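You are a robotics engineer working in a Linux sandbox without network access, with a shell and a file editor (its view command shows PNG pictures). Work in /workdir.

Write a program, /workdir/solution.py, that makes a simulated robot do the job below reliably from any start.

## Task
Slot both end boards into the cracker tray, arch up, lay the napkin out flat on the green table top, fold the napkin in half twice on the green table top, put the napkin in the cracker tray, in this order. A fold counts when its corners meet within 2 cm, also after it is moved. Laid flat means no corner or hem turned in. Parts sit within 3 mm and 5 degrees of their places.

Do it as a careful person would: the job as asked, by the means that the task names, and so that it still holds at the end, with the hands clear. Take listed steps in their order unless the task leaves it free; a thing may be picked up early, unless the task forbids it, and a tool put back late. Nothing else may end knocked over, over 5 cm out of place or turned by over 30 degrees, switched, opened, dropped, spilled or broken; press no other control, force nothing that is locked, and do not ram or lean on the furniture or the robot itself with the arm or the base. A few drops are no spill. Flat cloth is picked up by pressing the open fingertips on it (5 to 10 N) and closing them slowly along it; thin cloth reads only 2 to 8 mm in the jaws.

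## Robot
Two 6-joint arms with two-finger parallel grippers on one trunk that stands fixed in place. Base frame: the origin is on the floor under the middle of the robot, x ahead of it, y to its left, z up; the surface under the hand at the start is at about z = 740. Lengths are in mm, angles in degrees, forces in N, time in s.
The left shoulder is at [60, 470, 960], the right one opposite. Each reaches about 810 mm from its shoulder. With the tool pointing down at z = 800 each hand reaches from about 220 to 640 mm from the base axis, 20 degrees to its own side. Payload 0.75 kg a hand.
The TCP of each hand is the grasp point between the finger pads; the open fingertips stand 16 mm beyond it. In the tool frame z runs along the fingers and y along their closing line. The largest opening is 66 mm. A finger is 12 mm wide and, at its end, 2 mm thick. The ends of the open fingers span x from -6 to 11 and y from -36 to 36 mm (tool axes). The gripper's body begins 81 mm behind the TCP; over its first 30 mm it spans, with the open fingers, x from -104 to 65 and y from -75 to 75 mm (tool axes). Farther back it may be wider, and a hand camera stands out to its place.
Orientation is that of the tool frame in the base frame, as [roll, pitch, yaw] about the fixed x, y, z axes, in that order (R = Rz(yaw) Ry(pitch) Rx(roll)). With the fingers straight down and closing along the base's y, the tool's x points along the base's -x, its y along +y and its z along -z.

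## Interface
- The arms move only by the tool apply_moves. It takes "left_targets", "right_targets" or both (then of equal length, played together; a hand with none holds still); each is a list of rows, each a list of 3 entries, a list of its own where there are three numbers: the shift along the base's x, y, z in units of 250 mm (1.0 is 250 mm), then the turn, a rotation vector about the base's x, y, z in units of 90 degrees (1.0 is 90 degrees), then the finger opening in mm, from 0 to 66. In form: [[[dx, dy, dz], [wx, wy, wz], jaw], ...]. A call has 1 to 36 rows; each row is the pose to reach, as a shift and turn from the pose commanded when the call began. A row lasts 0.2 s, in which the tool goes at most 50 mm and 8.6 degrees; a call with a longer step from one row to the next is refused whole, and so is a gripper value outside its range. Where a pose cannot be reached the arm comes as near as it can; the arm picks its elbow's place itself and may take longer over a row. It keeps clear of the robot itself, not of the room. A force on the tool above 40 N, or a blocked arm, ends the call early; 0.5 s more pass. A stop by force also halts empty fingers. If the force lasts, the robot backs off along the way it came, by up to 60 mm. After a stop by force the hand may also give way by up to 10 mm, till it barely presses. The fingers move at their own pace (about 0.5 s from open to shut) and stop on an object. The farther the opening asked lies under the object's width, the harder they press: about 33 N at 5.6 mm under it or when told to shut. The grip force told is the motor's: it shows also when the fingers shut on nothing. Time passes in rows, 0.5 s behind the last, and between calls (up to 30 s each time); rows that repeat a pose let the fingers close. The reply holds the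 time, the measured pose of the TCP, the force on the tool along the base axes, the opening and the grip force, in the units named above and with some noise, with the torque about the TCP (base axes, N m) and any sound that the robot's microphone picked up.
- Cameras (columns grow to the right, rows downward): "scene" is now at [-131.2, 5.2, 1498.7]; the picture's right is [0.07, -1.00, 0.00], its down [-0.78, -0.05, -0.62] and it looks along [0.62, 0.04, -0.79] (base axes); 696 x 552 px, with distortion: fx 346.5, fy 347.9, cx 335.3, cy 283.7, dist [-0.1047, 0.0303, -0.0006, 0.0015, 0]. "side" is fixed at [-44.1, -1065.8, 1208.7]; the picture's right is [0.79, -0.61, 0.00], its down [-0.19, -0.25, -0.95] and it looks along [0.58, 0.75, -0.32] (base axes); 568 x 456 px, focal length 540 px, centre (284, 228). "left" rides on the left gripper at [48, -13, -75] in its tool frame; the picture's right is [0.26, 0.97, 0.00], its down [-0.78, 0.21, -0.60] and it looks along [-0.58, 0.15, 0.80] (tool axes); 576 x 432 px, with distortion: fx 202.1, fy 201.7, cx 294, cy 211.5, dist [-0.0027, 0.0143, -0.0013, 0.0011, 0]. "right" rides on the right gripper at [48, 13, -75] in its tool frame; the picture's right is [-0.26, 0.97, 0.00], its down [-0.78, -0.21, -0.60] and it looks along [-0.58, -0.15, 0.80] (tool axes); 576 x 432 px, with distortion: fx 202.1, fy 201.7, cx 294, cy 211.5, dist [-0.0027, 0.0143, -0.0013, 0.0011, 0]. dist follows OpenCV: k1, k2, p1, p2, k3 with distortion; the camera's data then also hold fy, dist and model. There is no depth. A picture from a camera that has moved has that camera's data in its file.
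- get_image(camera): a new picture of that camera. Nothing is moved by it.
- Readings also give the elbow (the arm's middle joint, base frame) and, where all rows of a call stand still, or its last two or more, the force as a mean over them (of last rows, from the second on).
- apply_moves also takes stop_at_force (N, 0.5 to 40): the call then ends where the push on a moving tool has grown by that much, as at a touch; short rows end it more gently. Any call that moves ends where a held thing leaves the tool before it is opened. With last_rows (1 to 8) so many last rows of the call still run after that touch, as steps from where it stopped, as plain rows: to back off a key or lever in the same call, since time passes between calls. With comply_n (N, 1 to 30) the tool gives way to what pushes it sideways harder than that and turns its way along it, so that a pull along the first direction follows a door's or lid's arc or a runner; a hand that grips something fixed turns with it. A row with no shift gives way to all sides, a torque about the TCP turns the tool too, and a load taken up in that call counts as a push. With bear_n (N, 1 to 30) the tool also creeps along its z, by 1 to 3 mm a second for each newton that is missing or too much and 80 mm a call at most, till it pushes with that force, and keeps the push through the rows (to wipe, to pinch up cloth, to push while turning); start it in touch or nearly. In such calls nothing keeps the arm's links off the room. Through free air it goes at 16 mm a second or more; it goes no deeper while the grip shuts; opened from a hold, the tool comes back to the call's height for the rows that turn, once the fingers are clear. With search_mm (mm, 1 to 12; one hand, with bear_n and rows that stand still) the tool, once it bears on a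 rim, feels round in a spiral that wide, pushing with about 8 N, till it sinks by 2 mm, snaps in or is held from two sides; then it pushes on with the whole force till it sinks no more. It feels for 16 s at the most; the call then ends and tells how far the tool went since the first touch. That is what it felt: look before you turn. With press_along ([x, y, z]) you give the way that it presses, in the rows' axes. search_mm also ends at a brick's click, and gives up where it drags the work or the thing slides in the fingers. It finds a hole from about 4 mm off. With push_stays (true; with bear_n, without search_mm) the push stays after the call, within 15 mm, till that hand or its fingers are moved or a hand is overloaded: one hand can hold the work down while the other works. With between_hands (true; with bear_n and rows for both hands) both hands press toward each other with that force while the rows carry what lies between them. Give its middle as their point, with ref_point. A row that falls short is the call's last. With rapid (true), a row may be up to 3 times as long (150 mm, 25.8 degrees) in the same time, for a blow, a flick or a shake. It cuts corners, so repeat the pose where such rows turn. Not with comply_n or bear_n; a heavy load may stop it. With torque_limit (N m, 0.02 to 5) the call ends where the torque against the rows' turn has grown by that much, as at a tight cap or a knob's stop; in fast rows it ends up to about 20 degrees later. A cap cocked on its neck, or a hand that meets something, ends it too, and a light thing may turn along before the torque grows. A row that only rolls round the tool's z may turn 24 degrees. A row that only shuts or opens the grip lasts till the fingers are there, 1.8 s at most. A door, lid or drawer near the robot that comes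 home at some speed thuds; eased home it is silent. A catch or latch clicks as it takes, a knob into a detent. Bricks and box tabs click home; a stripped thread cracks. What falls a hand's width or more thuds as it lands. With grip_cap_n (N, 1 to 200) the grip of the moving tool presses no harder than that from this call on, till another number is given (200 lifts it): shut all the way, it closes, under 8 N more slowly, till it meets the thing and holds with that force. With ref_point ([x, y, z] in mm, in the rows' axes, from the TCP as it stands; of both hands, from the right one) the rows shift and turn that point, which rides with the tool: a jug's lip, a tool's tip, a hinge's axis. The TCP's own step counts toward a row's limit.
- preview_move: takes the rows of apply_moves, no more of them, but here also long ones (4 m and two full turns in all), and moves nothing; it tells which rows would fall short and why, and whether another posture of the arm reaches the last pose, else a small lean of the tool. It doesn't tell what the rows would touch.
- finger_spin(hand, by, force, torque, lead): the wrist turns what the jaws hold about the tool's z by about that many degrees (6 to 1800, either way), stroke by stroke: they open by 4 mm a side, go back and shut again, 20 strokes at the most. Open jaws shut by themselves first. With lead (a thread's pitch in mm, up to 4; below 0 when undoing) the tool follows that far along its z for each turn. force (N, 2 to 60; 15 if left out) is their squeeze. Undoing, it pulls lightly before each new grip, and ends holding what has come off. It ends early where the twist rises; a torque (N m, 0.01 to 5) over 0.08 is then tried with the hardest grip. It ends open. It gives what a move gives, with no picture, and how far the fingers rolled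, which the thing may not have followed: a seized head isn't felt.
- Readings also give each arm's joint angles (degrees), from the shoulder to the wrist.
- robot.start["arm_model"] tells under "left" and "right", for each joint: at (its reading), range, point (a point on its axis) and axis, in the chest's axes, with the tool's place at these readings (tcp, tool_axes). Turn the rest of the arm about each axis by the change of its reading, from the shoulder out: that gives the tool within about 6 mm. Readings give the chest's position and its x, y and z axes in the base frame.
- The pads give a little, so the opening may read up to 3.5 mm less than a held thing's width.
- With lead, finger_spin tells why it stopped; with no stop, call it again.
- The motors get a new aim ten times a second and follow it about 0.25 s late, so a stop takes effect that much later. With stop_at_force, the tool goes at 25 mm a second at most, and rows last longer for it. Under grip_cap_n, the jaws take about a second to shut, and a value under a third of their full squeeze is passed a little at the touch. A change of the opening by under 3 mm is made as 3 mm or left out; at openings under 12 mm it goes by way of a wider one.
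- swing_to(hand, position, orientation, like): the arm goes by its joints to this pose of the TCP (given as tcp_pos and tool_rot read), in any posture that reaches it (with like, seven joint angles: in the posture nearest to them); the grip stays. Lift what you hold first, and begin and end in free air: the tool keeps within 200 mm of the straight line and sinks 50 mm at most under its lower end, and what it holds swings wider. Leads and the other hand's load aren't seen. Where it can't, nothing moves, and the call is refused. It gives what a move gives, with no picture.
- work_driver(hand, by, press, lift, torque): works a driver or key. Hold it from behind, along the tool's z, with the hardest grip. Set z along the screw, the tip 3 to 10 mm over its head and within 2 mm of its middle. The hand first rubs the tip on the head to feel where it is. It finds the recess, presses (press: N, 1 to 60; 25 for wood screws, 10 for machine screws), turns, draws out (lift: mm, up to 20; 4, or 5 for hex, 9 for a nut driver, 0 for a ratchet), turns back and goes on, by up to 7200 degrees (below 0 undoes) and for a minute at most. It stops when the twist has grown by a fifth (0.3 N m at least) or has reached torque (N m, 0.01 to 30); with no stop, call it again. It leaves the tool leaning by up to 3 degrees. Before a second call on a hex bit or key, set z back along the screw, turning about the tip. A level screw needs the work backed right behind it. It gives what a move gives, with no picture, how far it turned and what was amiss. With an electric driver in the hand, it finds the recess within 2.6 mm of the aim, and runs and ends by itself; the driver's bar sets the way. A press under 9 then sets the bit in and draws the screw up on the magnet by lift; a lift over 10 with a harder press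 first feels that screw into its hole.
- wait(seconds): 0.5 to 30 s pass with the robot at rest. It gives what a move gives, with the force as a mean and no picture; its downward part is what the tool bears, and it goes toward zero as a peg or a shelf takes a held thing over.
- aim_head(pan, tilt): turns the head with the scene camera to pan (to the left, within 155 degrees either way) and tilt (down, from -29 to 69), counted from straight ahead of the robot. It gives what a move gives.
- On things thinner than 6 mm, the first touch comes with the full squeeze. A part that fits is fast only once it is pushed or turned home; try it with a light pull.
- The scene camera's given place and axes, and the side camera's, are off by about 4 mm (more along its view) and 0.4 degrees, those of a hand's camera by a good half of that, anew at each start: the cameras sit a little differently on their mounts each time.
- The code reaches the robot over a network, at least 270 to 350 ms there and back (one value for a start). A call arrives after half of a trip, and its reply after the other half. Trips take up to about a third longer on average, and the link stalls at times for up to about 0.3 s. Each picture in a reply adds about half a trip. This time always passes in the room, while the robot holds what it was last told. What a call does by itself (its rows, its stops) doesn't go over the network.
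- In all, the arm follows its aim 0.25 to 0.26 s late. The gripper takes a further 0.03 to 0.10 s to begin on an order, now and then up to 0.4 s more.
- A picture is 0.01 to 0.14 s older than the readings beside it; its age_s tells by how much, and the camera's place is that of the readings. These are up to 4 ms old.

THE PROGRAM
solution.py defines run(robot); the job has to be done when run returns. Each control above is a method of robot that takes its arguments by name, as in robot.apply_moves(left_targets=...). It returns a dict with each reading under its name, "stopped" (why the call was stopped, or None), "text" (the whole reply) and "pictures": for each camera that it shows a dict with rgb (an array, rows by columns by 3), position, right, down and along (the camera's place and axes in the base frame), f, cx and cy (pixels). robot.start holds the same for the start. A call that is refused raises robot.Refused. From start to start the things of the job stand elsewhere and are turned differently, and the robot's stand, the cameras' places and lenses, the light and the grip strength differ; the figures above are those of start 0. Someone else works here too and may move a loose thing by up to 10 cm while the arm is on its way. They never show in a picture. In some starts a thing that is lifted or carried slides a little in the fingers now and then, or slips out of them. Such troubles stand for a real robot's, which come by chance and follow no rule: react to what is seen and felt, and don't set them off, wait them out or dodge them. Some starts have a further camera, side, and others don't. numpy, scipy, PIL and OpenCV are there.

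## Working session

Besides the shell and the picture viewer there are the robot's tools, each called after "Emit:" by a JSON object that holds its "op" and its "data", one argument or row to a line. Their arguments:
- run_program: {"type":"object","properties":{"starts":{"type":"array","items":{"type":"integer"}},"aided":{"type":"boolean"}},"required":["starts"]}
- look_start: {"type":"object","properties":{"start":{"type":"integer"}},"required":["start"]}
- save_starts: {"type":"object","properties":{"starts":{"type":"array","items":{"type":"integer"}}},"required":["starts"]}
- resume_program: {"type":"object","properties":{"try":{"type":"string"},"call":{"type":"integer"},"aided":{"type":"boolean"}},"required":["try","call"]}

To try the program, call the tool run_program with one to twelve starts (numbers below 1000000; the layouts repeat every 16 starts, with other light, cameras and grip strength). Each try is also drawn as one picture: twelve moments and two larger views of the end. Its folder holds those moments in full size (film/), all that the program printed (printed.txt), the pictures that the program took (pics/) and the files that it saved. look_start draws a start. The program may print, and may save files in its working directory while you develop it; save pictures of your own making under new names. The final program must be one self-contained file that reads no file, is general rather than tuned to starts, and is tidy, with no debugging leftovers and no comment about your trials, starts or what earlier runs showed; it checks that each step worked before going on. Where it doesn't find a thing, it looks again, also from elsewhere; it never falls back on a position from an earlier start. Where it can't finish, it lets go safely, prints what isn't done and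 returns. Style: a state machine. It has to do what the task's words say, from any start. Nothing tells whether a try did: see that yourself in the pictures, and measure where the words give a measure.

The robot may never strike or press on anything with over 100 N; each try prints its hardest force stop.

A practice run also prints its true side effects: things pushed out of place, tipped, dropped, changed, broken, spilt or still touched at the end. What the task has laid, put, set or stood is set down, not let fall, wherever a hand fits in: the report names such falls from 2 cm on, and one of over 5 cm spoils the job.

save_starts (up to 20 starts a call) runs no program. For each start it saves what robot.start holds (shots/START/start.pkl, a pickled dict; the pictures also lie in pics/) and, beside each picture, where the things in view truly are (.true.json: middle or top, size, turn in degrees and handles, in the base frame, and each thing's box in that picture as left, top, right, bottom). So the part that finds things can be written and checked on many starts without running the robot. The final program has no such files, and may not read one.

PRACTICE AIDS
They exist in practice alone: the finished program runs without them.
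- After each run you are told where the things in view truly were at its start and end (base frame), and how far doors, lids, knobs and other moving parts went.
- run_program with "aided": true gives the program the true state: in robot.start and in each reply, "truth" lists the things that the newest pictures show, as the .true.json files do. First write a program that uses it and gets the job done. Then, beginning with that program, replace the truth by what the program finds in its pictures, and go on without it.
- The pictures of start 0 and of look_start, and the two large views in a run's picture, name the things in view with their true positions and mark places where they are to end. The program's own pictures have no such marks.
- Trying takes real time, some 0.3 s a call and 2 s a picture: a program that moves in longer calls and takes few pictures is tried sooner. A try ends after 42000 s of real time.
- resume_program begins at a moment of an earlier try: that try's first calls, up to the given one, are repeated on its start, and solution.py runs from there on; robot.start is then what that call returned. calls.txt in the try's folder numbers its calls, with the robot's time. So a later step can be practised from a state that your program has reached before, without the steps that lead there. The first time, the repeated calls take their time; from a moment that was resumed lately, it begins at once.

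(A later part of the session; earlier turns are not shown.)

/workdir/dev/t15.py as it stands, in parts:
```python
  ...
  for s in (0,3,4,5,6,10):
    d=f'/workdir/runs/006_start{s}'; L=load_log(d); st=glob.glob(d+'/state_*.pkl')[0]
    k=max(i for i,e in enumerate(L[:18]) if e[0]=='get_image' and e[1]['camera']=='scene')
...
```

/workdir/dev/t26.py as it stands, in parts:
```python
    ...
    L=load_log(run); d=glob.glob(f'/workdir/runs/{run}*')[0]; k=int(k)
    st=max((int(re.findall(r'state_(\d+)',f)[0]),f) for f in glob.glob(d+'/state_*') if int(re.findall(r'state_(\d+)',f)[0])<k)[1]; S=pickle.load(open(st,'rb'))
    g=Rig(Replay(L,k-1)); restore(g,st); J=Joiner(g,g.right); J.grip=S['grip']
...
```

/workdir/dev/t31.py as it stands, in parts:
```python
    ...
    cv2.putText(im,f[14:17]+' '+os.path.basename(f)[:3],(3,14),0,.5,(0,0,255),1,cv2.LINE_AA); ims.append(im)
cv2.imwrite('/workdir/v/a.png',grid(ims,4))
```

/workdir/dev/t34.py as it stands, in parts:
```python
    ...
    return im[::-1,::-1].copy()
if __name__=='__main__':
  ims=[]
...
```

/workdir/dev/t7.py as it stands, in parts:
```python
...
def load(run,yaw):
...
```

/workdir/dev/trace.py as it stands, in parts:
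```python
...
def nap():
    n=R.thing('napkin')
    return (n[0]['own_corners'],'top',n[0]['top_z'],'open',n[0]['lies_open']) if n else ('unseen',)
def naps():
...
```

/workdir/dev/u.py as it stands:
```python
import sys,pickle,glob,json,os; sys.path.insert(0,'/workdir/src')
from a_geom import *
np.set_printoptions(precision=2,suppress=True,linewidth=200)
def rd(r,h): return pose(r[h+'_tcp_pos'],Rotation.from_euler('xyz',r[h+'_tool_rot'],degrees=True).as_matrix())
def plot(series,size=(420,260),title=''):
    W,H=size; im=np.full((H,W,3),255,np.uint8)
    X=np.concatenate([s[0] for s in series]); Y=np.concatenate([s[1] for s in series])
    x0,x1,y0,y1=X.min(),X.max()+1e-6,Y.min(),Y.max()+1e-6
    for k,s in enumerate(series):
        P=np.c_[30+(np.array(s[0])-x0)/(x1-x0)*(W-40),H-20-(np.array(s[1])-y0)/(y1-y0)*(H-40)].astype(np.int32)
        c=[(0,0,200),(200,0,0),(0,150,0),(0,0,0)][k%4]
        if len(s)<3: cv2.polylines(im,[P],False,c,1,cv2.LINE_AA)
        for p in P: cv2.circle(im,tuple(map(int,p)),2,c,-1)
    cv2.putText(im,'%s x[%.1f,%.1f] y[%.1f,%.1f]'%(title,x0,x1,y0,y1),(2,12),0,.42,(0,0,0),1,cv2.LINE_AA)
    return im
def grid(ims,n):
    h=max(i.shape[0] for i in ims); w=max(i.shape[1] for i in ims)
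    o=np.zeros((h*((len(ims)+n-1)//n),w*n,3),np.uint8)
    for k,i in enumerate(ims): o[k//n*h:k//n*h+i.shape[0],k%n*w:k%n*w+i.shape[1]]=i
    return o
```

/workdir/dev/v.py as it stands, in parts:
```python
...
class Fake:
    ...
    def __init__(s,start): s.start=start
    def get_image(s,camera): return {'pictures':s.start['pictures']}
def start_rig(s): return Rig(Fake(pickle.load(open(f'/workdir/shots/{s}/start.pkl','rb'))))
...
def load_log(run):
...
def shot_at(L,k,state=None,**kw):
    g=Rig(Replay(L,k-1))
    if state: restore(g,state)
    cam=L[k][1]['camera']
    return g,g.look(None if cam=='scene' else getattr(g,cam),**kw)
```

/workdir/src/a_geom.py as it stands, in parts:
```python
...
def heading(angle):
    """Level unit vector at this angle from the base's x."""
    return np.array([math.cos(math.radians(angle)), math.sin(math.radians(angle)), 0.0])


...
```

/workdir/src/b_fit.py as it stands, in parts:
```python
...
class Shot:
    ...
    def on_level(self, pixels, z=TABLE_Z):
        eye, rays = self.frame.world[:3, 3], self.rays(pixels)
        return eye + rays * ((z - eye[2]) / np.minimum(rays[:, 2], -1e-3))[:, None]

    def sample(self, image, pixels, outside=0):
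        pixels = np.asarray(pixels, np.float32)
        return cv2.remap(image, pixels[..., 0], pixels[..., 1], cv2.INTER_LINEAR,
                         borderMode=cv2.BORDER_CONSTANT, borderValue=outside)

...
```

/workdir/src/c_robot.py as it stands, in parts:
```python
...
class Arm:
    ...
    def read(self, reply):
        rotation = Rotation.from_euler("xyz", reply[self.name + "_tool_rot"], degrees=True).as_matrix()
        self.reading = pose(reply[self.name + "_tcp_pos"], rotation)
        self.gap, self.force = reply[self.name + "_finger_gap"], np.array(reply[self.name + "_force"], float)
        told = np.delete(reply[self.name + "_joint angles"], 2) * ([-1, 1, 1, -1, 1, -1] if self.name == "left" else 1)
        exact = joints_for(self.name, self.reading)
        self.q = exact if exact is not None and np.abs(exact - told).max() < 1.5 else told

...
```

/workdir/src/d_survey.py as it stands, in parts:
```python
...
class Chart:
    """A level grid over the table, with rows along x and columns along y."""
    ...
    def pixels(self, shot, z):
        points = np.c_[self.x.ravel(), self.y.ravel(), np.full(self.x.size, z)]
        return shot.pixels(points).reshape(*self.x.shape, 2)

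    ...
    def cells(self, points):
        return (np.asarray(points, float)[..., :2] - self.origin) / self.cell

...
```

Emit:
{"op": "run_program", "data": {
  "starts": [0,1,2,3,4,6,7,8,10,15],
  "aided": true
}}

```text
start 0: the program ran to its end; ended at 178 s after 61 calls; force stops 0; side effects: none; picture: runs/023_start0/film.png
truly, at the start (base frame, mm): cracker tray middle [418.0, -350.0, 761.0], turned -8.0 degrees; end board middle [612.0, -293.0, 775.0], turned -100.0 degrees; end board middle [655.0, -301.0, 775.0], turned -100.0 degrees; napkin middle [425.0, 376.0, 759.0], its own corners [[376.0, 390.0, 740.0], [350.0, 308.0, 741.0], [526.0, 376.0, 741.0], [437.0, 501.0, 741.0]], 28% lying open; green table top top [595.0, 40.0, 740.0], turned -90.0 degrees; cracker tray top [418.0, -350.0, 748.0], turned -8.0 degrees; pineapple pulp bundle middle [365.0, -740.0, 763.0], turned -90.0 degrees; small saucer middle [365.0, -740.0, 748.0], turned -90.0 degrees; juice glass middle [345.0, -855.0, 765.0], turned -90.0 degrees; wooden piston middle [400.0, -635.0, 763.0], turned -90.0 degrees; perforated sleeve middle [535.0, -665.0, 775.0], turned -90.0 degrees; juice pan middle [519.0, -815.0, 753.0], turned -90.0 degrees; press frame middle [472.0, -1040.0, 858.0], turned -90.0 degrees
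truly, at the end (base frame, mm): cracker tray middle [418.0, -350.0, 761.0], turned -8.0 degrees; end board middle [612.0, -293.0, 775.0], turned -100.0 degrees; end board middle [655.0, -301.0, 775.0], turned -100.0 degrees; napkin middle [372.0, 1.0, 745.0], its own corners [[290.0, 145.0, 745.0], [349.0, -76.0, 758.0], [486.0, -153.0, 741.0], [500.0, 151.0, 746.0]], 60% lying open; green table top top [595.0, 40.0, 740.0], turned -90.0 degrees; cracker tray top [418.0, -350.0, 748.0], turned -8.0 degrees; wooden piston middle [400.0, -635.0, 763.0], turned -90.0 degrees; pineapple pulp bundle middle [365.0, -740.0, 763.0], turned -90.0 degrees; small saucer middle [365.0, -740.0, 748.0], turned -90.0 degrees; perforated sleeve middle [535.0, -665.0, 775.0], turned -90.0 degrees
{'hang': 1}
calls 61 sim 177 real 972

start 1: the program ran to its end; ended at 103 s after 37 calls; force stops 0; side effects: none; picture: runs/023_start1/film.png
truly, at the start (base frame, mm): cracker tray middle [449.0, -191.0, 761.0], turned -166.0 degrees; end board middle [701.0, -272.0, 775.0], turned -118.0 degrees; end board middle [740.0, -292.0, 775.0], turned -118.0 degrees; napkin middle [422.0, 370.0, 758.0], its own corners [[381.0, 408.0, 741.0], [324.0, 338.0, 741.0], [523.0, 322.0, 741.0], [490.0, 478.0, 741.0]], 28% lying open; green table top top [645.0, 40.0, 740.0], turned -90.0 degrees; cracker tray top [449.0, -191.0, 748.0], turned -166.0 degrees; pineapple pulp bundle middle [415.0, -740.0, 763.0], turned -90.0 degrees; small saucer middle [415.0, -740.0, 748.0], turned -90.0 degrees; wooden piston middle [450.0, -635.0, 763.0], turned -90.0 degrees; juice glass middle [395.0, -855.0, 765.0], turned -90.0 degrees; perforated sleeve middle [585.0,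 -665.0, 775.0], turned -90.0 degrees; juice pan middle [569.0, -815.0, 753.0], turned -90.0 degrees
truly, at the end (base frame, mm): cracker tray middle [449.0, -191.0, 761.0], turned -166.0 degrees; end board middle [701.0, -272.0, 775.0], turned -118.0 degrees; end board middle [740.0, -292.0, 775.0], turned -118.0 degrees; napkin middle [482.0, 118.0, 759.0], its own corners [[511.0, 226.0, 741.0], [413.0, 129.0, 741.0], [459.0, 58.0, 746.0], [548.0, 98.0, 744.0]], 21% lying open; green table top top [645.0, 40.0, 740.0], turned -90.0 degrees; cracker tray top [449.0, -191.0, 748.0], turned -166.0 degrees; wooden piston middle [450.0, -635.0, 763.0], turned -90.0 degrees; pineapple pulp bundle middle [415.0, -740.0, 763.0], turned -90.0 degrees; small saucer middle [415.0, -740.0, 748.0], turned -90.0 degrees
{'hang': 3}
calls 37 sim 98 real 472

start 2: the program ran to its end; ended at 185 s after 59 calls; force stops 0; side effects: none; picture: runs/023_start2/film.png
truly, at the start (base frame, mm): cracker tray middle [420.0, -344.0, 761.0], turned 176.0 degrees; end board middle [635.0, -310.0, 775.0], turned -120.0 degrees; end board middle [673.0, -332.0, 775.0], turned -120.0 degrees; napkin middle [454.0, 333.0, 758.0], its own corners [[426.0, 385.0, 741.0], [341.0, 343.0, 741.0], [533.0, 252.0, 741.0], [528.0, 413.0, 743.0]], 29% lying open; green table top top [595.0, 40.0, 740.0], turned -90.0 degrees; cracker tray top [420.0, -344.0, 748.0], turned 176.0 degrees; pineapple pulp bundle middle [365.0, -740.0, 763.0], turned -90.0 degrees; small saucer middle [365.0, -740.0, 748.0], turned -90.0 degrees; juice glass middle [345.0, -855.0, 765.0], turned -90.0 degrees; wooden piston middle [400.0, -635.0, 763.0], turned -90.0 degrees; perforated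 sleeve middle [535.0, -665.0, 775.0], turned -90.0 degrees; juice pan middle [519.0, -815.0, 753.0], turned -90.0 degrees
truly, at the end (base frame, mm): cracker tray middle [420.0, -344.0, 761.0], turned 176.0 degrees; end board middle [635.0, -310.0, 775.0], turned -120.0 degrees; end board middle [673.0, -332.0, 775.0], turned -120.0 degrees; napkin middle [391.0, 71.0, 761.0], its own corners [[442.0, 121.0, 754.0], [444.0, 164.0, 741.0], [432.0, -41.0, 753.0], [378.0, 77.0, 764.0]], 19% lying open; green table top top [595.0, 40.0, 740.0], turned -90.0 degrees; cracker tray top [420.0, -344.0, 748.0], turned 176.0 degrees; wooden piston middle [400.0, -635.0, 763.0], turned -90.0 degrees; pineapple pulp bundle middle [365.0, -740.0, 763.0], turned -90.0 degrees; small saucer middle [365.0, -740.0, 748.0], turned -90.0 degrees; perforated sleeve middle [535.0, -665.0, 775.0], turned -90.0 degrees
{'hang': 2}
calls 59 sim 185 real 957

start 3: the program ran to its end; ended at 102 s after 37 calls; force stops 0; side effects: none; picture: runs/023_start3/film.png
truly, at the start (base frame, mm): cracker tray middle [424.0, -257.0, 761.0], turned -95.0 degrees; end board middle [646.0, -157.0, 775.0], turned -86.0 degrees; end board middle [690.0, -154.0, 775.0], turned -86.0 degrees; napkin middle [503.0, 403.0, 756.0], its own corners [[456.0, 439.0, 740.0], [428.0, 330.0, 741.0], [617.0, 362.0, 741.0], [582.0, 530.0, 741.0]], 32% lying open; green table top top [595.0, 90.0, 740.0], turned -90.0 degrees; cracker tray top [424.0, -257.0, 748.0], turned -95.0 degrees; pineapple pulp bundle middle [365.0, -690.0, 763.0], turned -90.0 degrees; juice glass middle [345.0, -805.0, 765.0], turned -90.0 degrees; small saucer middle [365.0, -690.0, 748.0], turned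 -90.0 degrees; juice pan middle [519.0, -765.0, 753.0], turned -90.0 degrees; perforated sleeve middle [535.0, -615.0, 775.0], turned -90.0 degrees; wooden piston middle [400.0, -585.0, 763.0], turned -90.0 degrees; press frame middle [472.0, -990.0, 858.0], turned -90.0 degrees
truly, at the end (base frame, mm): cracker tray middle [424.0, -257.0, 761.0], turned -95.0 degrees; end board middle [646.0, -157.0, 775.0], turned -86.0 degrees; end board middle [690.0, -154.0, 775.0], turned -86.0 degrees; napkin middle [406.0, 57.0, 757.0], its own corners [[345.0, 114.0, 741.0], [398.0, -30.0, 741.0], [451.0, 11.0, 755.0], [379.0, 156.0, 741.0]], 20% lying open; green table top top [595.0, 90.0, 740.0], turned -90.0 degrees; cracker tray top [424.0, -257.0, 748.0], turned -95.0 degrees; wooden piston middle [400.0, -585.0, 763.0], turned -90.0 degrees; pineapple pulp bundle middle [365.0, -690.0, 763.0], turned -90.0 degrees; small saucer middle [365.0, -690.0, 748.0], turned -90.0 degrees; perforated sleeve middle [535.0, -615.0, 775.0], turned -90.0 degrees; juice glass middle [345.0, -805.0, 765.0], turned -90.0 degrees
{'hang': 3}
calls 37 sim 96 real 462

start 4: the program ran to its end; ended at 187 s after 63 calls; force stops 0; side effects: none; picture: runs/023_start4/film.png
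truly, at the start (base frame, mm): cracker tray middle [351.0, -256.0, 761.0], turned -87.0 degrees; end board middle [565.0, -134.0, 775.0], turned -111.0 degrees; end board middle [606.0, -149.0, 775.0], turned -111.0 degrees; napkin middle [397.0, 352.0, 759.0], its own corners [[378.0, 427.0, 741.0], [302.0, 354.0, 741.0], [480.0, 277.0, 741.0], [510.0, 408.0, 741.0]], 26% lying open; green table top top [545.0, 90.0, 740.0], turned -90.0 degrees; cracker tray top [351.0, -256.0, 748.0], turned -87.0 degrees; pineapple pulp bundle middle [315.0, -690.0, 763.0], turned -90.0 degrees; small saucer middle [315.0, -690.0, 748.0], turned -90.0 degrees; wooden piston middle [350.0, -585.0, 763.0], turned -90.0 degrees; perforated sleeve middle [485.0, -615.0, 775.0], turned -90.0 degrees; juice glass middle [295.0, -805.0, 765.0], turned -90.0 degrees; juice pan middle [469.0, -765.0, 753.0], turned -90.0 degrees; press frame middle [422.0, -990.0, 858.0], turned -90.0 degrees
truly, at the end (base frame, mm): cracker tray middle [351.0, -256.0, 761.0], turned -87.0 degrees; end board middle [565.0, -134.0, 775.0], turned -111.0 degrees; end board middle [606.0, -149.0, 775.0], turned -111.0 degrees; napkin middle [251.0, 110.0, 751.0], its own corners [[225.0, 234.0, 743.0], [264.0, 29.0, 741.0], [432.0, 78.0, 753.0], [197.0, 241.0, 741.0]], 35% lying open; green table top top [545.0, 90.0, 740.0], turned -90.0 degrees; cracker tray top [351.0, -256.0, 748.0], turned -87.0 degrees; wooden piston middle [350.0, -585.0, 763.0], turned -90.0 degrees; pineapple pulp bundle middle [315.0, -690.0, 763.0], turned -90.0 degrees; small saucer middle [315.0, -690.0, 748.0], turned -90.0 degrees; perforated sleeve middle [485.0, -615.0, 775.0], turned -90.0 degrees; juice glass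 middle [295.0, -805.0, 765.0], turned -90.0 degrees
{'hang': 1}
calls 63 sim 187 real 1086

start 6: the program ran to its end; ended at 140 s after 49 calls; force stops 0; side effects: none; picture: runs/023_start6/film.png
truly, at the start (base frame, mm): cracker tray middle [352.0, -332.0, 761.0], turned -84.0 degrees; end board middle [595.0, -253.0, 775.0], turned -81.0 degrees; end board middle [638.0, -246.0, 775.0], turned -81.0 degrees; napkin middle [344.0, 309.0, 760.0], its own corners [[311.0, 363.0, 741.0], [246.0, 282.0, 742.0], [453.0, 275.0, 741.0], [368.0, 401.0, 743.0]], 25% lying open; green table top top [545.0, 90.0, 740.0], turned -90.0 degrees; cracker tray top [352.0, -332.0, 748.0], turned -84.0 degrees; pineapple pulp bundle middle [315.0, -690.0, 763.0], turned -90.0 degrees; small saucer middle [315.0, -690.0, 748.0], turned -90.0 degrees; juice glass middle [295.0, -805.0, 765.0], turned -90.0 degrees; wooden piston middle [350.0, -585.0, 763.0], turned -90.0 degrees; perforated sleeve middle [485.0, -615.0, 775.0], turned -90.0 degrees; juice pan middle [469.0, -765.0, 753.0], turned -90.0 degrees; press frame middle [422.0, -990.0, 858.0], turned -90.0 degrees; leaflet middle [694.0, 172.0, 873.0], turned -100.0 degrees
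truly, at the end (base frame, mm): cracker tray middle [352.0, -332.0, 761.0], turned -84.0 degrees; end board middle [595.0, -253.0, 775.0], turned -81.0 degrees; end board middle [638.0, -246.0, 775.0], turned -81.0 degrees; napkin middle [436.0, 30.0, 755.0], its own corners [[379.0, 132.0, 753.0], [466.0, 145.0, 742.0], [379.0, -73.0, 741.0], [440.0, -90.0, 741.0]], 22% lying open; green table top top [545.0, 90.0, 740.0], turned -90.0 degrees; cracker tray top [352.0, -332.0, 748.0], turned -84.0 degrees; wooden piston middle [350.0, -585.0, 763.0], turned -90.0 degrees; pineapple pulp bundle middle [315.0, -690.0, 763.0], turned -90.0 degrees; small saucer middle [315.0, -690.0, 748.0], turned -90.0 degrees; perforated sleeve middle [485.0, -615.0, 775.0], turned -90.0 degrees; juice glass middle [295.0, -805.0, 765.0], turned -90.0 degrees
{'hang': 2}
calls 49 sim 137 real 780

start 7: the program ran to its end; ended at 174 s after 61 calls; force stops 0; side effects: none; picture: runs/023_start7/film.png
truly, at the start (base frame, mm): cracker tray middle [462.0, -347.0, 761.0], turned 92.0 degrees; end board middle [663.0, -233.0, 775.0], turned -81.0 degrees; end board middle [706.0, -226.0, 775.0], turned -81.0 degrees; napkin middle [449.0, 323.0, 758.0], its own corners [[412.0, 355.0, 741.0], [344.0, 309.0, 742.0], [527.0, 256.0, 741.0], [544.0, 413.0, 741.0]], 28% lying open; green table top top [645.0, 40.0, 740.0], turned -90.0 degrees; cracker tray top [462.0, -347.0, 748.0], turned 92.0 degrees; pineapple pulp bundle middle [415.0, -740.0, 763.0], turned -90.0 degrees; small saucer middle [415.0, -740.0, 748.0], turned -90.0 degrees; juice glass middle [395.0, -855.0, 765.0], turned -90.0 degrees; wooden piston middle [450.0, -635.0, 763.0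], turned -90.0 degrees; perforated sleeve middle [585.0, -665.0, 775.0], turned -90.0 degrees; juice pan middle [569.0, -815.0, 753.0], turned -90.0 degrees
truly, at the end (base frame, mm): cracker tray middle [462.0, -347.0, 761.0], turned 92.0 degrees; end board middle [663.0, -233.0, 775.0], turned -81.0 degrees; end board middle [706.0, -226.0, 775.0], turned -81.0 degrees; napkin middle [376.0, 73.0, 750.0], its own corners [[421.0, 169.0, 750.0], [365.0, 142.0, 742.0], [471.0, -65.0, 741.0], [417.0, -33.0, 741.0]], 38% lying open; green table top top [645.0, 40.0, 740.0], turned -90.0 degrees; cracker tray top [462.0, -347.0, 748.0], turned 92.0 degrees; wooden piston middle [450.0, -635.0, 763.0], turned -90.0 degrees; pineapple pulp bundle middle [415.0, -740.0, 763.0], turned -90.0 degrees; small saucer middle [415.0, -740.0, 748.0], turned -90.0 degrees
{'hang': 1}
calls 61 sim 173 real 1046

start 8: the program ran to its end; ended at 165 s after 56 calls; force stops 1, the hardest at 40 N; side effects: none; picture: runs/023_start8/film.png
truly, at the start (base frame, mm): cracker tray middle [374.0, -252.0, 761.0], turned -87.0 degrees; end board middle [619.0, -223.0, 775.0], turned -91.0 degrees; end board middle [663.0, -223.0, 775.0], turned -91.0 degrees; napkin middle [382.0, 425.0, 758.0], its own corners [[342.0, 457.0, 741.0], [292.0, 379.0, 748.0], [485.0, 420.0, 741.0], [444.0, 556.0, 741.0]], 27% lying open; green table top top [545.0, 90.0, 740.0], turned -90.0 degrees; cracker tray top [374.0, -252.0, 748.0], turned -87.0 degrees; pineapple pulp bundle middle [315.0, -690.0, 763.0], turned -90.0 degrees; small saucer middle [315.0, -690.0, 748.0], turned -90.0 degrees; juice glass middle [295.0, -805.0, 765.0], turned -90.0 degrees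; perforated sleeve middle [485.0, -615.0, 775.0], turned -90.0 degrees; wooden piston middle [350.0, -585.0, 763.0], turned -90.0 degrees; leaflet middle [739.0, 182.0, 873.0], turned -85.0 degrees; juice pan middle [469.0, -765.0, 753.0], turned -90.0 degrees; press frame middle [422.0, -990.0, 858.0], turned -90.0 degrees
truly, at the end (base frame, mm): cracker tray middle [374.0, -252.0, 761.0], turned -87.0 degrees; end board middle [619.0, -223.0, 775.0], turned -91.0 degrees; end board middle [663.0, -223.0, 775.0], turned -91.0 degrees; napkin middle [384.0, 103.0, 753.0], its own corners [[424.0, 226.0, 771.0], [398.0, 158.0, 741.0], [502.0, -36.0, 753.0], [323.0, 38.0, 741.0]], 27% lying open; green table top top [545.0, 90.0, 740.0], turned -90.0 degrees; cracker tray top [374.0, -252.0, 748.0], turned -87.0 degrees; wooden piston middle [350.0, -585.0, 763.0], turned -90.0 degrees; pineapple pulp bundle middle [315.0, -690.0, 763.0], turned -90.0 degrees; small saucer middle [315.0, -690.0, 748.0], turned -90.0 degrees; perforated sleeve middle [485.0, -615.0, 775.0], turned -90.0 degrees; juice glass middle [295.0, -805.0, 765.0], turned -90.0 degrees
{'hang': 2}
calls 56 sim 165 real 833

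start 10: the program ran to its end; ended at 190 s after 65 calls; force stops 0; side effects: none; picture: runs/023_start10/film.png
truly, at the start (base frame, mm): cracker tray middle [358.0, -330.0, 761.0], turned -94.0 degrees; end board middle [549.0, -142.0, 775.0], turned -101.0 degrees; end board middle [592.0, -151.0, 775.0], turned -101.0 degrees; napkin middle [368.0, 307.0, 759.0], its own corners [[337.0, 347.0, 741.0], [260.0, 296.0, 741.0], [458.0, 227.0, 741.0], [481.0, 399.0, 762.0]], 30% lying open; green table top top [545.0, 40.0, 740.0], turned -90.0 degrees; cracker tray top [358.0, -330.0, 748.0], turned -94.0 degrees; pineapple pulp bundle middle [315.0, -740.0, 763.0], turned -90.0 degrees; small saucer middle [315.0, -740.0, 748.0], turned -90.0 degrees; wooden piston middle [350.0, -635.0, 763.0], turned -90.0 degrees; perforated sleeve middle [485.0, -665.0, 775.0], turned -90.0 degrees; juice glass middle [295.0, -855.0, 765.0], turned -90.0 degrees; juice pan middle [469.0, -815.0, 753.0], turned -90.0 degrees; leaflet middle [734.0, 78.0, 873.0], turned -91.0 degrees; press frame middle [422.0, -1040.0, 858.0], turned -90.0 degrees
truly, at the end (base frame, mm): cracker tray middle [358.0, -330.0, 761.0], turned -94.0 degrees; end board middle [548.0, -148.0, 775.0], turned -99.0 degrees; end board middle [592.0, -155.0, 775.0], turned -99.0 degrees; napkin middle [373.0, 83.0, 744.0], its own corners [[518.0, 251.0, 741.0], [474.0, -83.0, 741.0], [217.0, -39.0, 741.0], [225.0, 245.0, 742.0]], 82% lying open; green table top top [545.0, 40.0, 740.0], turned -90.0 degrees; cracker tray top [358.0, -330.0, 748.0], turned -94.0 degrees; wooden piston middle [350.0, -635.0, 763.0], turned -90.0 degrees; pineapple pulp bundle middle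 [315.0, -740.0, 763.0], turned -90.0 degrees; perforated sleeve middle [485.0, -665.0, 775.0], turned -90.0 degrees; small saucer middle [315.0, -740.0, 748.0], turned -90.0 degrees
{}
calls 65 sim 189 real 973

start 15: the program ran to its end; ended at 206 s after 75 calls; force stops 0; side effects: none; picture: runs/023_start15/film.png
truly, at the start (base frame, mm): cracker tray middle [360.0, -174.0, 761.0], turned -93.0 degrees; end board middle [586.0, -141.0, 775.0], turned -76.0 degrees; end board middle [628.0, -130.0, 775.0], turned -76.0 degrees; napkin middle [422.0, 405.0, 757.0], its own corners [[385.0, 452.0, 741.0], [315.0, 373.0, 741.0], [524.0, 367.0, 741.0], [532.0, 508.0, 745.0]], 30% lying open; green table top top [545.0, 90.0, 740.0], turned -90.0 degrees; cracker tray top [360.0, -174.0, 748.0], turned -93.0 degrees; pineapple pulp bundle middle [315.0, -690.0, 763.0], turned -90.0 degrees; perforated sleeve middle [485.0, -615.0, 775.0], turned -90.0 degrees; small saucer middle [315.0, -690.0, 748.0], turned -90.0 degrees; wooden piston middle [350.0, -585.0, 763.0], turned -90.0 degrees; juice glass middle [295.0, -805.0, 765.0], turned -90.0 degrees; juice pan middle [469.0, -765.0, 753.0], turned -90.0 degrees; press frame middle [422.0, -990.0, 858.0], turned -90.0 degrees
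truly, at the end (base frame, mm): cracker tray middle [360.0, -174.0, 761.0], turned -93.0 degrees; end board middle [586.0, -141.0, 775.0], turned -76.0 degrees; end board middle [628.0, -130.0, 775.0], turned -76.0 degrees; napkin middle [400.0, 142.0, 765.0], its own corners [[383.0, 170.0, 747.0], [458.0, 173.0, 750.0], [433.0, 125.0, 740.0], [396.0, 121.0, 799.0]], 16% lying open; green table top top [545.0, 90.0, 740.0], turned -90.0 degrees; cracker tray top [360.0, -174.0, 748.0], turned -93.0 degrees; wooden piston middle [350.0, -585.0, 763.0], turned -90.0 degrees; pineapple pulp bundle middle [315.0, -690.0, 763.0], turned -90.0 degrees; small saucer middle [315.0, -690.0, 748.0], turned -90.0 degrees; perforated sleeve middle [485.0, -615.0, 775.0], turned -90.0 degrees; juice glass middle [295.0, -805.0, 765.0], turned -90.0 degrees
{'hang': 3}
calls 75 sim 206 real 991
```

```bash
cd /workdir; for s in 0 1 2 3 4 6 7 8 10 15; do echo "--- $s"; grep -E "SETBACK in (take|follow|stretch|hang|gather|plan)|stopped|text|pinch l|pinch r|stretched|REFUSED" runs/023_start$s/dev.txt | grep -v "SETBACK in hang the" | sed -E 's/ \([0-9,() -]*top.*//; s/ r[0-9]+\]/]/; s/F \[[^]]*\] //g; s/; the commanded.*//' | cut -c1-150; done
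```

```text
--- 0
[29 t74] pinch l tip [570. 173. 743.] gap 1.9 fl 1.8 r tip [568.  20. 746.] gap 1.5 fl 2.2
[31 t81] stretched l tip [ 408.  123. 1086.] gap 1.9 fl 1.8 r tip [ 410.  -38. 1090.] gap 1.5 fl 2.2 span 161
[42 t119] pinch l tip [474. 163. 742.] gap 0.0 fl 1.6 r tip [284. 147. 746.] gap 3.2 fl 3.4
[44 t123] pinch l tip [475. 160. 742.] gap 0.0 fl 1.6
[46 t126] SETBACK in take the fingers did not get hold of the napkin
[52 t150] pinch l tip [504. 126. 742.] gap 2.1 fl 1.8 r tip [509.   1. 746.] gap 2.3 fl 3.0
[54 t156] stretched l tip [ 404.  117. 1097.] gap 2.1 fl 1.8 r tip [ 412.  -27. 1088.] gap 2.1 fl 3.0 span 144
--- 1
[29 t78] pinch l tip [384. 217. 743.] gap 2.5 fl 2.1 r tip [463. 106. 743.] gap 2.2 fl -0.7
[30 t83] SETBACK in follow the hands fell short with the napkin
[35 t98] SETBACK in hang no edge of the napkin is within reach
[36 t98] SETBACK in hang no edge of the napkin is within reach
--- 2
[29 t73]   text: right hand out of reach, approached as far as the arm can: row 6 (row 6: joint 2 at its end (1 is at the shoulder); short by 5.0 mm a
[29 t73] pinch l tip [597. 145. 743.] gap 45.0 fl 0.2 r tip [483. -36. 745.] gap 46.4 fl 3.7
[30 t78] SETBACK in follow the napkin slipped from the fingers
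[40 t117] pinch l tip [372. 138. 743.] gap 2.2 fl 0.9 r tip [438.  68. 747.] gap 1.8 fl 3.7
[42 t124] stretched l tip [ 416.  107. 1101.] gap 2.2 fl 0.9 r tip [ 413.  -12. 1088.] gap 1.8 fl 3.7 span 120
[53 t164] pinch l tip [385.  97. 741.] gap 4.7 fl 0.5 r tip [482. -16. 745.] gap 2.5 fl 2.7
[54 t169] SETBACK in follow the hands fell short with the napkin
--- 3
[29 t77] pinch l tip [562.  93. 742.] gap 1.6 fl -0.9 r tip [510. -26. 745.] gap 4.0 fl 3.1
[30 t82] SETBACK in follow the hands fell short with the napkin
[35 t96] SETBACK in hang no edge of the napkin is within reach
[36 t96] SETBACK in hang no edge of the napkin is within reach
--- 4
[30 t78] pinch l tip [542. 212. 740.] gap 6.3 fl -0.4 r tip [492.  48. 746.] gap 2.4 fl 2.8
[32 t84] stretched l tip [ 393.  177. 1099.] gap 2.1 fl -0.4 r tip [ 394.   -3. 1088.] gap 2.4 fl 2.8 span 180
[44 t125] pinch l tip [465. 198. 740.] gap 6.9 fl -0.2 r tip [475.  50. 745.] gap 2.1 fl 1.6
[45 t129] SETBACK in follow the hands fell short with the napkin
[54 t160] pinch l tip [442. 165. 741.] gap 3.3 fl 0.2 r tip [430.  18. 744.] gap 6.0 fl 1.7
[56 t167] stretched l tip [ 394.  157. 1096.] gap 3.0 fl 0.2 r tip [ 391.   16. 1096.] gap 2.7 fl 1.7 span 141
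--- 6
[29 t76] pinch l tip [308.  96. 744.] gap 2.1 fl 2.4 r tip [416. -11. 743.] gap 5.1 fl 1.2
[31 t82] stretched l tip [ 396.  129. 1104.] gap 1.9 fl 2.4 r tip [ 373.  -25. 1099.] gap 1.9 fl 1.2 span 155
[42 t119] pinch l tip [530. 148. 742.] gap 8.0 fl 0.6 r tip [446.  28. 744.] gap 4.2 fl 1.1
[43 t124] SETBACK in follow the hands fell short with the napkin
[48 t137] SETBACK in hang no edge of the napkin is within reach
--- 7
[29 t74] pinch l tip [383. 116. 743.] gap 3.5 fl 2.7 r tip [472.  -6. 745.] gap 2.4 fl 2.6
[31 t80] stretched l tip [ 415.  130. 1101.] gap 2.8 fl 2.7 r tip [ 405.  -24. 1090.] gap 2.4 fl 2.6 span 155
[42 t113] pinch l tip [465. 138. 741.] gap 1.8 fl 0.6 r tip [540.   6. 746.] gap 1.8 fl 2.3
[43 t118] SETBACK in follow the hands fell short with the napkin
[52 t148] pinch l tip [369. 137. 742.] gap 3.1 fl 1.2 r tip [403. -25. 744.] gap 6.6 fl 3.4
[54 t153] stretched l tip [ 416.  139. 1099.] gap 2.1 fl 1.2 r tip [ 406.  -34. 1088.] gap 1.8 fl 3.4 span 174
--- 8
[29 t74] pinch l tip [516. 190. 741.] gap 7.7 fl 0.2 r tip [526.  33. 745.] gap 1.8 fl 1.5
[31 t80] stretched l tip [ 392.  152. 1102.] gap 2.2 fl 0.2 r tip [ 400.  -17. 1089.] gap 1.8 fl 1.5 span 170
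[42 t113]   stopped: stopped in row 7 (left hand): the force on the tool passed its limit at 40 N (the readings are from after the stop) (hand on the 
[42 t113] pinch l tip [209. 180. 742.] gap 44.4 fl 0.9 r tip [255.  -6. 742.] gap 45.5 fl 1.5
[43 t118] SETBACK in follow the napkin slipped from the fingers
[49 t141] pinch l tip [483. -12. 744.] gap 4.2 fl 1.1 r tip [297. -12. 741.] gap 1.5 fl 0.5
[50 t147] SETBACK in follow the hands fell short with the napkin
--- 10
[29 t71]   text: right hand out of reach, approached as far as the arm can: row 6 (row 6: joint 2 at its end (1 is at the shoulder); short by 1.0 mm a
[29 t71] pinch l tip [554. 225. 741.] gap 46.0 fl 0.5 r tip [468.  39. 748.] gap 46.4 fl 4.0
[31 t77] stretched l tip [ 380.  188. 1101.] gap 1.9 fl 0.5 r tip [ 386.  -16. 1097.] gap 1.9 fl 4.0 span 204
[43 t118] pinch l tip [488. 256. 741.] gap 2.3 fl 0.1 r tip [492.  36. 747.] gap 2.3 fl 3.7
[45 t124] stretched l tip [ 383.  201. 1097.] gap 2.3 fl 0.1 r tip [ 381.  -29. 1093.] gap 2.3 fl 3.7 span 230
[56 t164] pinch l tip [297. 195. 741.] gap 2.7 fl 0.4 r tip [286. -20. 744.] gap 2.3 fl 3.9
[58 t170] stretched l tip [ 390.  187. 1104.] gap 2.3 fl 0.4 r tip [ 388.  -42. 1103.] gap 2.3 fl 3.9 span 229
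--- 15
[29 t69]   text: right hand out of reach, approached as far as the arm can: row 5 (row 5: joint 2 at its end (1 is at the shoulder); short by 1.0 mm a
[29 t69] pinch l tip [497. 220. 745.] gap 46.2 fl 4.0 r tip [491.  98. 745.] gap 45.9 fl 1.6
[30 t73] SETBACK in follow the napkin slipped from the fingers
[41 t110] pinch l tip [477. 118. 744.] gap 6.6 fl 3.6 r tip [387. 112. 748.] gap 5.0 fl 4.6
[42 t116] SETBACK in follow the hands fell short with the napkin
[60 t166]   text: right hand out of reach, approached as far as the arm can: row 5 (row 5: joint 2 at its end (1 is at the shoulder); short by 2.0 mm 
[60 t166] pinch l tip [428. 185. 744.] gap 45.5 fl 3.5 r tip [324.   9. 745.] gap 46.2 fl 2.0
[61 t171] SETBACK in follow the napkin slipped from the fingers
```

```bash
cd /workdir/dev; cat > mv.py <<'E'
# montage of the scene pictures taken while the napkin is handled: mv.py run starts [first call] [last call]
from v import *
def tiles(d,first=0,last=9999,W=232):
    L=load_log(d); txt=open(d+'/dev.txt').read().split('\n'); out=[]
    states=sorted((int(re.search(r'state_(\d+)',f)[1]),f) for f in glob.glob(d+'/state_*.pkl'))
    views=[int(l[1:l.index(' ')]) for l in txt if '] VIEW' in l]
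    for k,e in enumerate(L):
        if e[0]!='get_image' or e[1]['camera']!='scene' or not views or k<max(views[0],first) or k>last: continue
        st=[f for n,f in states if n<=k][-1]
        g,sh=shot_at(L,k,st); ch=Chart((170,730),(-220,440),660/W)
        if k in views:
            im=sh.sample(sh.rgb,ch.pixels(sh,741))[:,:,::-1].astype(np.uint8).copy(); P=lambda p:tuple(int(v) for v in ch.cells(p)[::-1].round())
            nxt=min([v for v in views if v>k]+[9999])
            for l in txt:
                m=re.match(r'\[(\d+) .*\] take (.*)',l)
                if m and k<=int(m[1])<nxt:
                    for h,x,y,yaw in re.findall(r'([lr]) \[\s*(-?\d+)\.\s+(-?\d+)\.\] yaw (-?\d+)',m[2]):
                        p=np.array([float(x),float(y),740]); v=heading(float(yaw)+90)*23; cv2.line(im,P(p-v),P(p+v),(255,0,0) if h=='l' else (255,0,255),2)
            n=[t for t in e[2].get('truth') or [] if t['name']=='napkin']
            im=im[::-1,::-1].copy(); H,Wd=im.shape[:2]
            for j,c in enumerate(n[0]['own_corners'] if n else []):
                a,b=P(sh.on_level(sh.pixels(np.array([c])),741)[0]); cv2.putText(im,str(j),(Wd-1-a-4,H-1-b+4),0,.4,(0,0,255),1,cv2.LINE_AA)
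            lab='%s@%d %.2f'%(d.split('start')[1],k,n[0]['lies_open'] if n else 0)
        else: im=cv2.resize(sh.rgb[70:400,130:520,::-1].astype(np.uint8),(ch.x.shape[1],ch.x.shape[0]),interpolation=cv2.INTER_AREA); lab='@%d'%k
        im=np.clip(im*(135/sh.table_rgb[1]),0,255).astype(np.uint8); cv2.putText(im,lab,(2,11),0,.42,(0,0,0),1,cv2.LINE_AA); out.append(im)
    return out
if __name__=='__main__':
    rows=[tiles('/workdir/runs/%s_start%s'%(sys.argv[1],s),*map(int,sys.argv[3:5])) for s in sys.argv[2].split(',')]
    n=min(max(map(len,rows)),8); ims=[]
    for r in rows: ims+=r+[r[0]*0]*(-len(r)%n)
    cv2.imwrite('/workdir/v/a.png',grid(ims,n))
E
python3 mv.py 023 0,2,4,6,7,10,15
```

```text
(no output)
```

View /workdir/v/a.png

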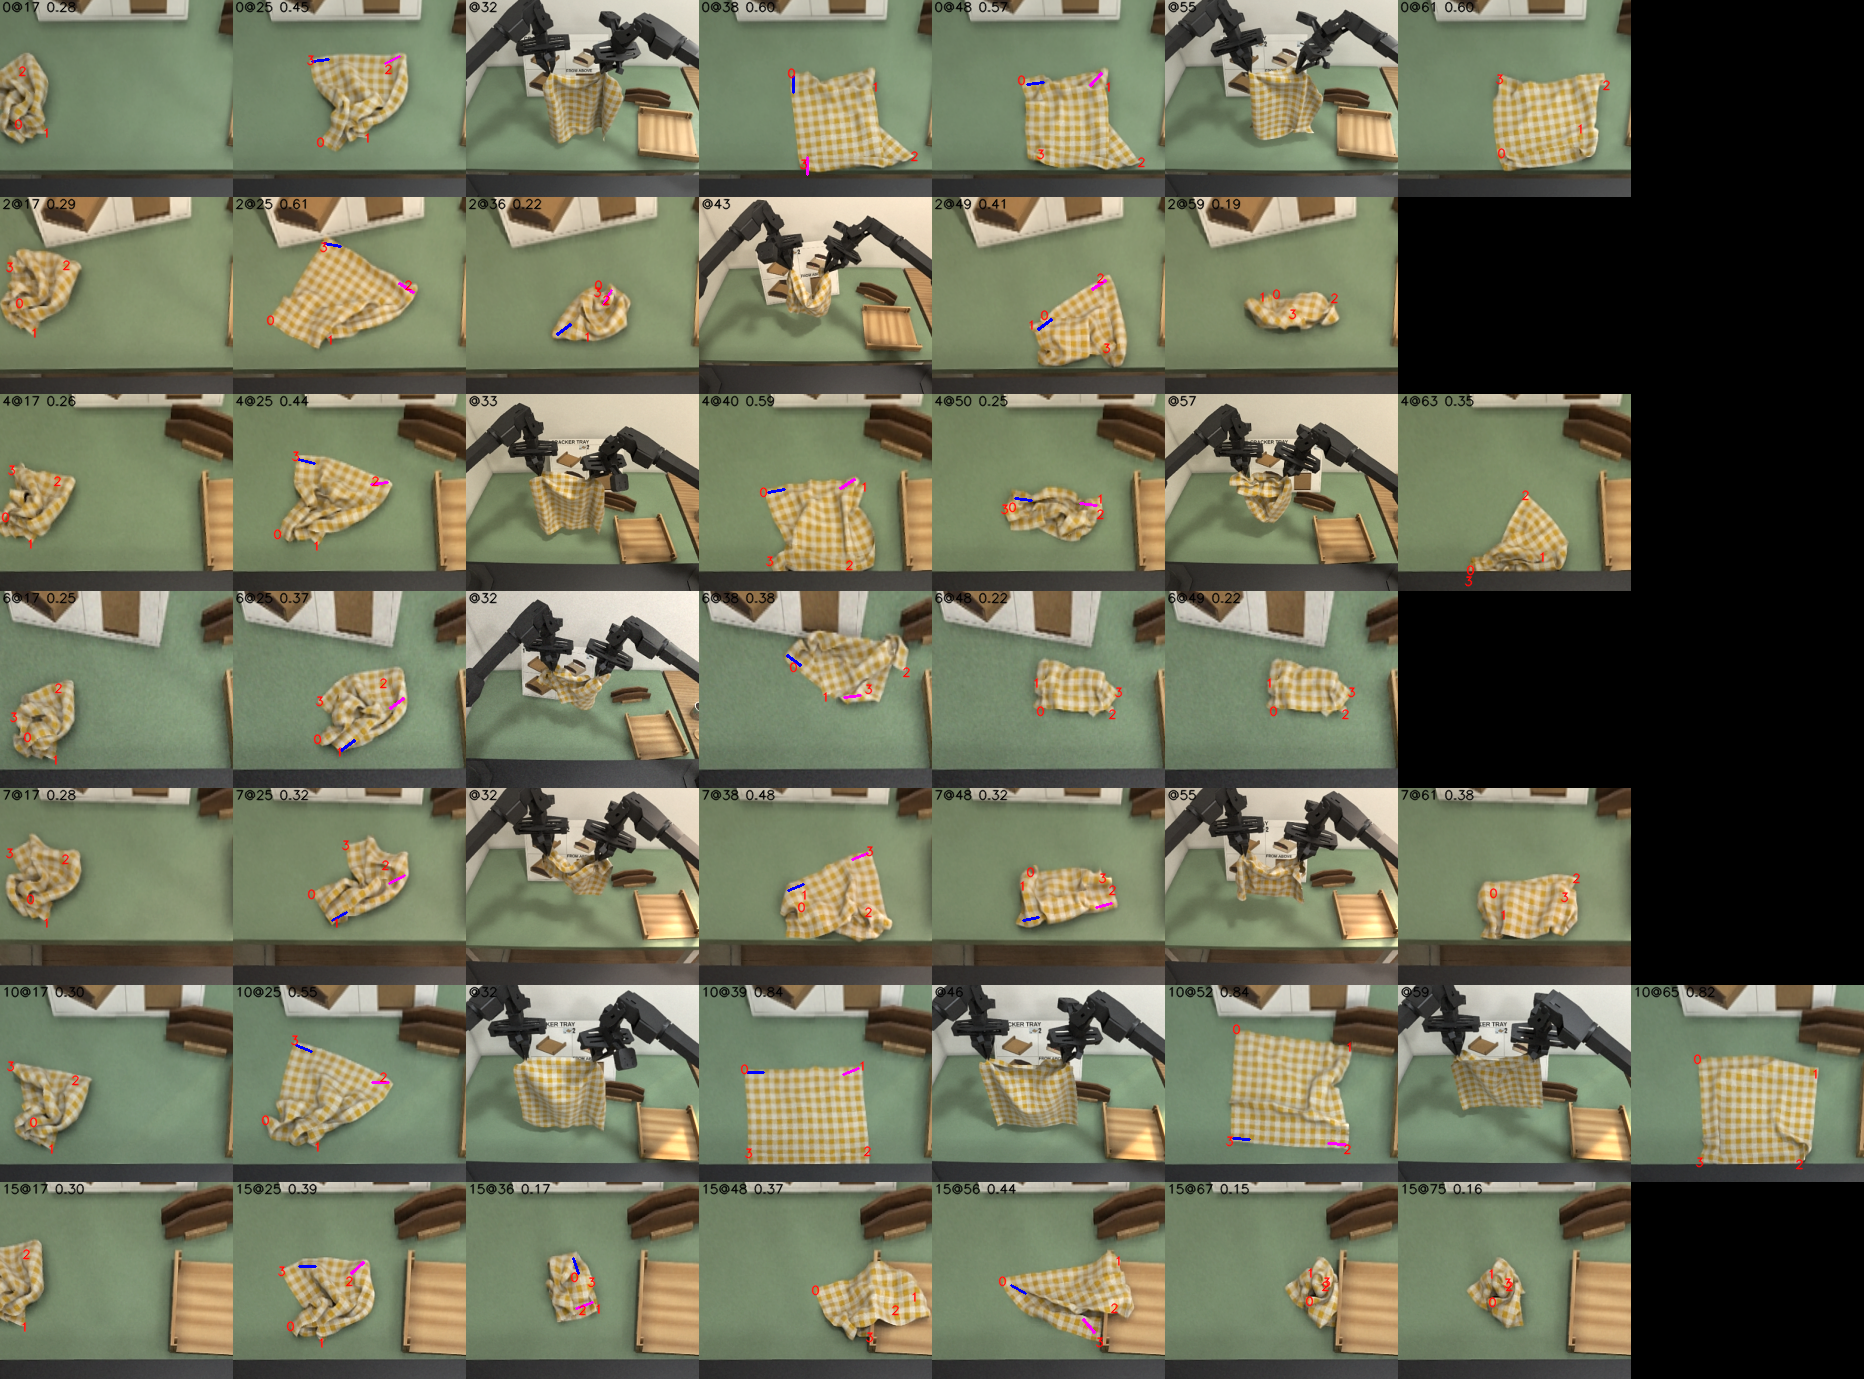

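```bash
cd /workdir/dev; cat > tx.py <<'E'
from u import *
import re
for a in sys.argv[2:]:
    s,k=a.split('@'); L=pickle.load(open('/workdir/runs/%s_start%s/log.pkl'%(sys.argv[1],s),'rb')); e=L[int(k)]; p=[x for x in L[:int(k)] if 'left_tcp_pos' in x[2]][-1][2]
    t=' '.join(l for l in e[2]['text'].split('\n') if not re.match(r'(left_|right_|time|chest|head|truth)',l))
    print(a,{k:(v if 'targets' not in k else len(v)) for k,v in e[1].items()},'dt %.1f'%(e[2]['time']-p['time']),'moved',[(np.array(e[2][h+'_tcp_pos'])-p[h+'_tcp_pos']).round().tolist() for h in('left','right')],'F',e[2]['left_force'],e[2]['right_force'],'|',t[:520])
E
python3 tx.py 023 1@30 3@30 4@45 7@43 0@31 4@32 10@31 10@45 2@42 8@42
```

```text
1@30 {'left_targets': 18, 'right_targets': 18} dt 4.8 moved [[24.0, -54.0, 360.0], [-57.0, -93.0, 342.0]] F [-5.4, 4.1, -4.6] [1.1, 1.1, -1.7] | left joints allow a turn about the tool's z of: [190.0, -160.0] right joints allow a turn about the tool's z of: [140.0, -200.0]
3@30 {'left_targets': 18, 'right_targets': 18} dt 4.9 moved [[-157.0, 34.0, 348.0], [-95.0, 12.0, 335.0]] F [0.3, -1.1, -2.8] [-4.2, -1.2, -4.1] | left joints allow a turn about the tool's z of: [230.0, -120.0] right joints allow a turn about the tool's z of: [50.0, -300.0]
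4@45 {'left_targets': 17, 'right_targets': 17} dt 4.4 moved [[-70.0, -32.0, 359.0], [-77.0, -42.0, 336.0]] F [-5.9, 4.9, -4.3] [-1.8, -3.3, -3.2] | left joints allow a turn about the tool's z of: [220.0, -120.0] right joints allow a turn about the tool's z of: [150.0, -200.0]
7@43 {'left_targets': 18, 'right_targets': 18} dt 4.6 moved [[-55.0, -4.0, 351.0], [-133.0, -36.0, 344.0]] F [-6.1, 6.1, -5.0] [0.6, 0.1, -3.9] | left joints allow a turn about the tool's z of: [210.0, -130.0] right joints allow a turn about the tool's z of: [110.0, -230.0]
0@31 {'left_targets': 2, 'bear_n': 2, 'press_along': [-0.018741122364379574, 0.9998243697432682, 0.0]} dt 1.3 moved [[-0.0, -0.0, -0.0], [-0.0, -0.0, -0.0]] F [7.1, -8.0, 5.4] [5.4, 5.3, 2.4] | left joints allow a turn about the tool's z of: [220.0, -130.0]
4@32 {'left_targets': 2, 'bear_n': 2, 'press_along': [0.001467188836158096, 0.9999989236778803, 0.0]} dt 1.2 moved [[-1.0, 1.0, 5.0], [-0.0, -0.0, -0.0]] F [5.6, -5.4, 3.3] [5.5, 6.6, 3.2] | left joints allow a turn about the tool's z of: [220.0, -120.0]
10@31 {'left_targets': 2, 'bear_n': 2, 'press_along': [-0.026301161820681058, 0.9996540646077934, 0.0]} dt 1.3 moved [[-1.0, 1.0, 5.0], [-0.0, 0.0, 1.0]] F [5.9, -5.0, 3.5] [2.4, 2.7, -1.4] | left joints allow a turn about the tool's z of: [210.0, -140.0]
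10@45 {'left_targets': 2, 'bear_n': 2, 'press_along': [0.009229596689076294, 0.9999574063653697, 0.0]} dt 1.4 moved [[0.0, -0.0, 1.0], [-0.0, 0.0, 2.0]] F [1.9, -3.0, 0.8] [0.5, 1.2, -2.8] | left joints allow a turn about the tool's z of: [200.0, -140.0]
2@42 {'left_targets': 2, 'bear_n': 2, 'press_along': [0.008922458941603146, 0.9999601940709617, 0.0]} dt 1.3 moved [[2.0, 1.0, -0.0], [-0.0, -0.0, 0.0]] F [4.3, -5.3, 3.2] [-0.5, 0.5, -3.2] | left joints allow a turn about the tool's z of: [30.0, -310.0]
8@42 {'left_targets': 8, 'right_targets': 8, 'bear_n': 12.0, 'press_along': [0.0, 0.0, -1.0]} dt 2.2 moved [[1.0, -3.0, -3.0], [3.0, 21.0, -3.0]] F [1.3, -4.1, -1.8] [1.5, 6.3, 1.2] | left joints allow a turn about the tool's z of: [10.0, 0.0] right joints allow a turn about the tool's z of: [110.0, -230.0] stops so far: 1, the hardest at 40 N stopped in row 7 (left hand): the force on the tool passed its limit at 40 N (the readings are from after the stop) (hand on the robot's body); the commanded pose is now the measured one
```

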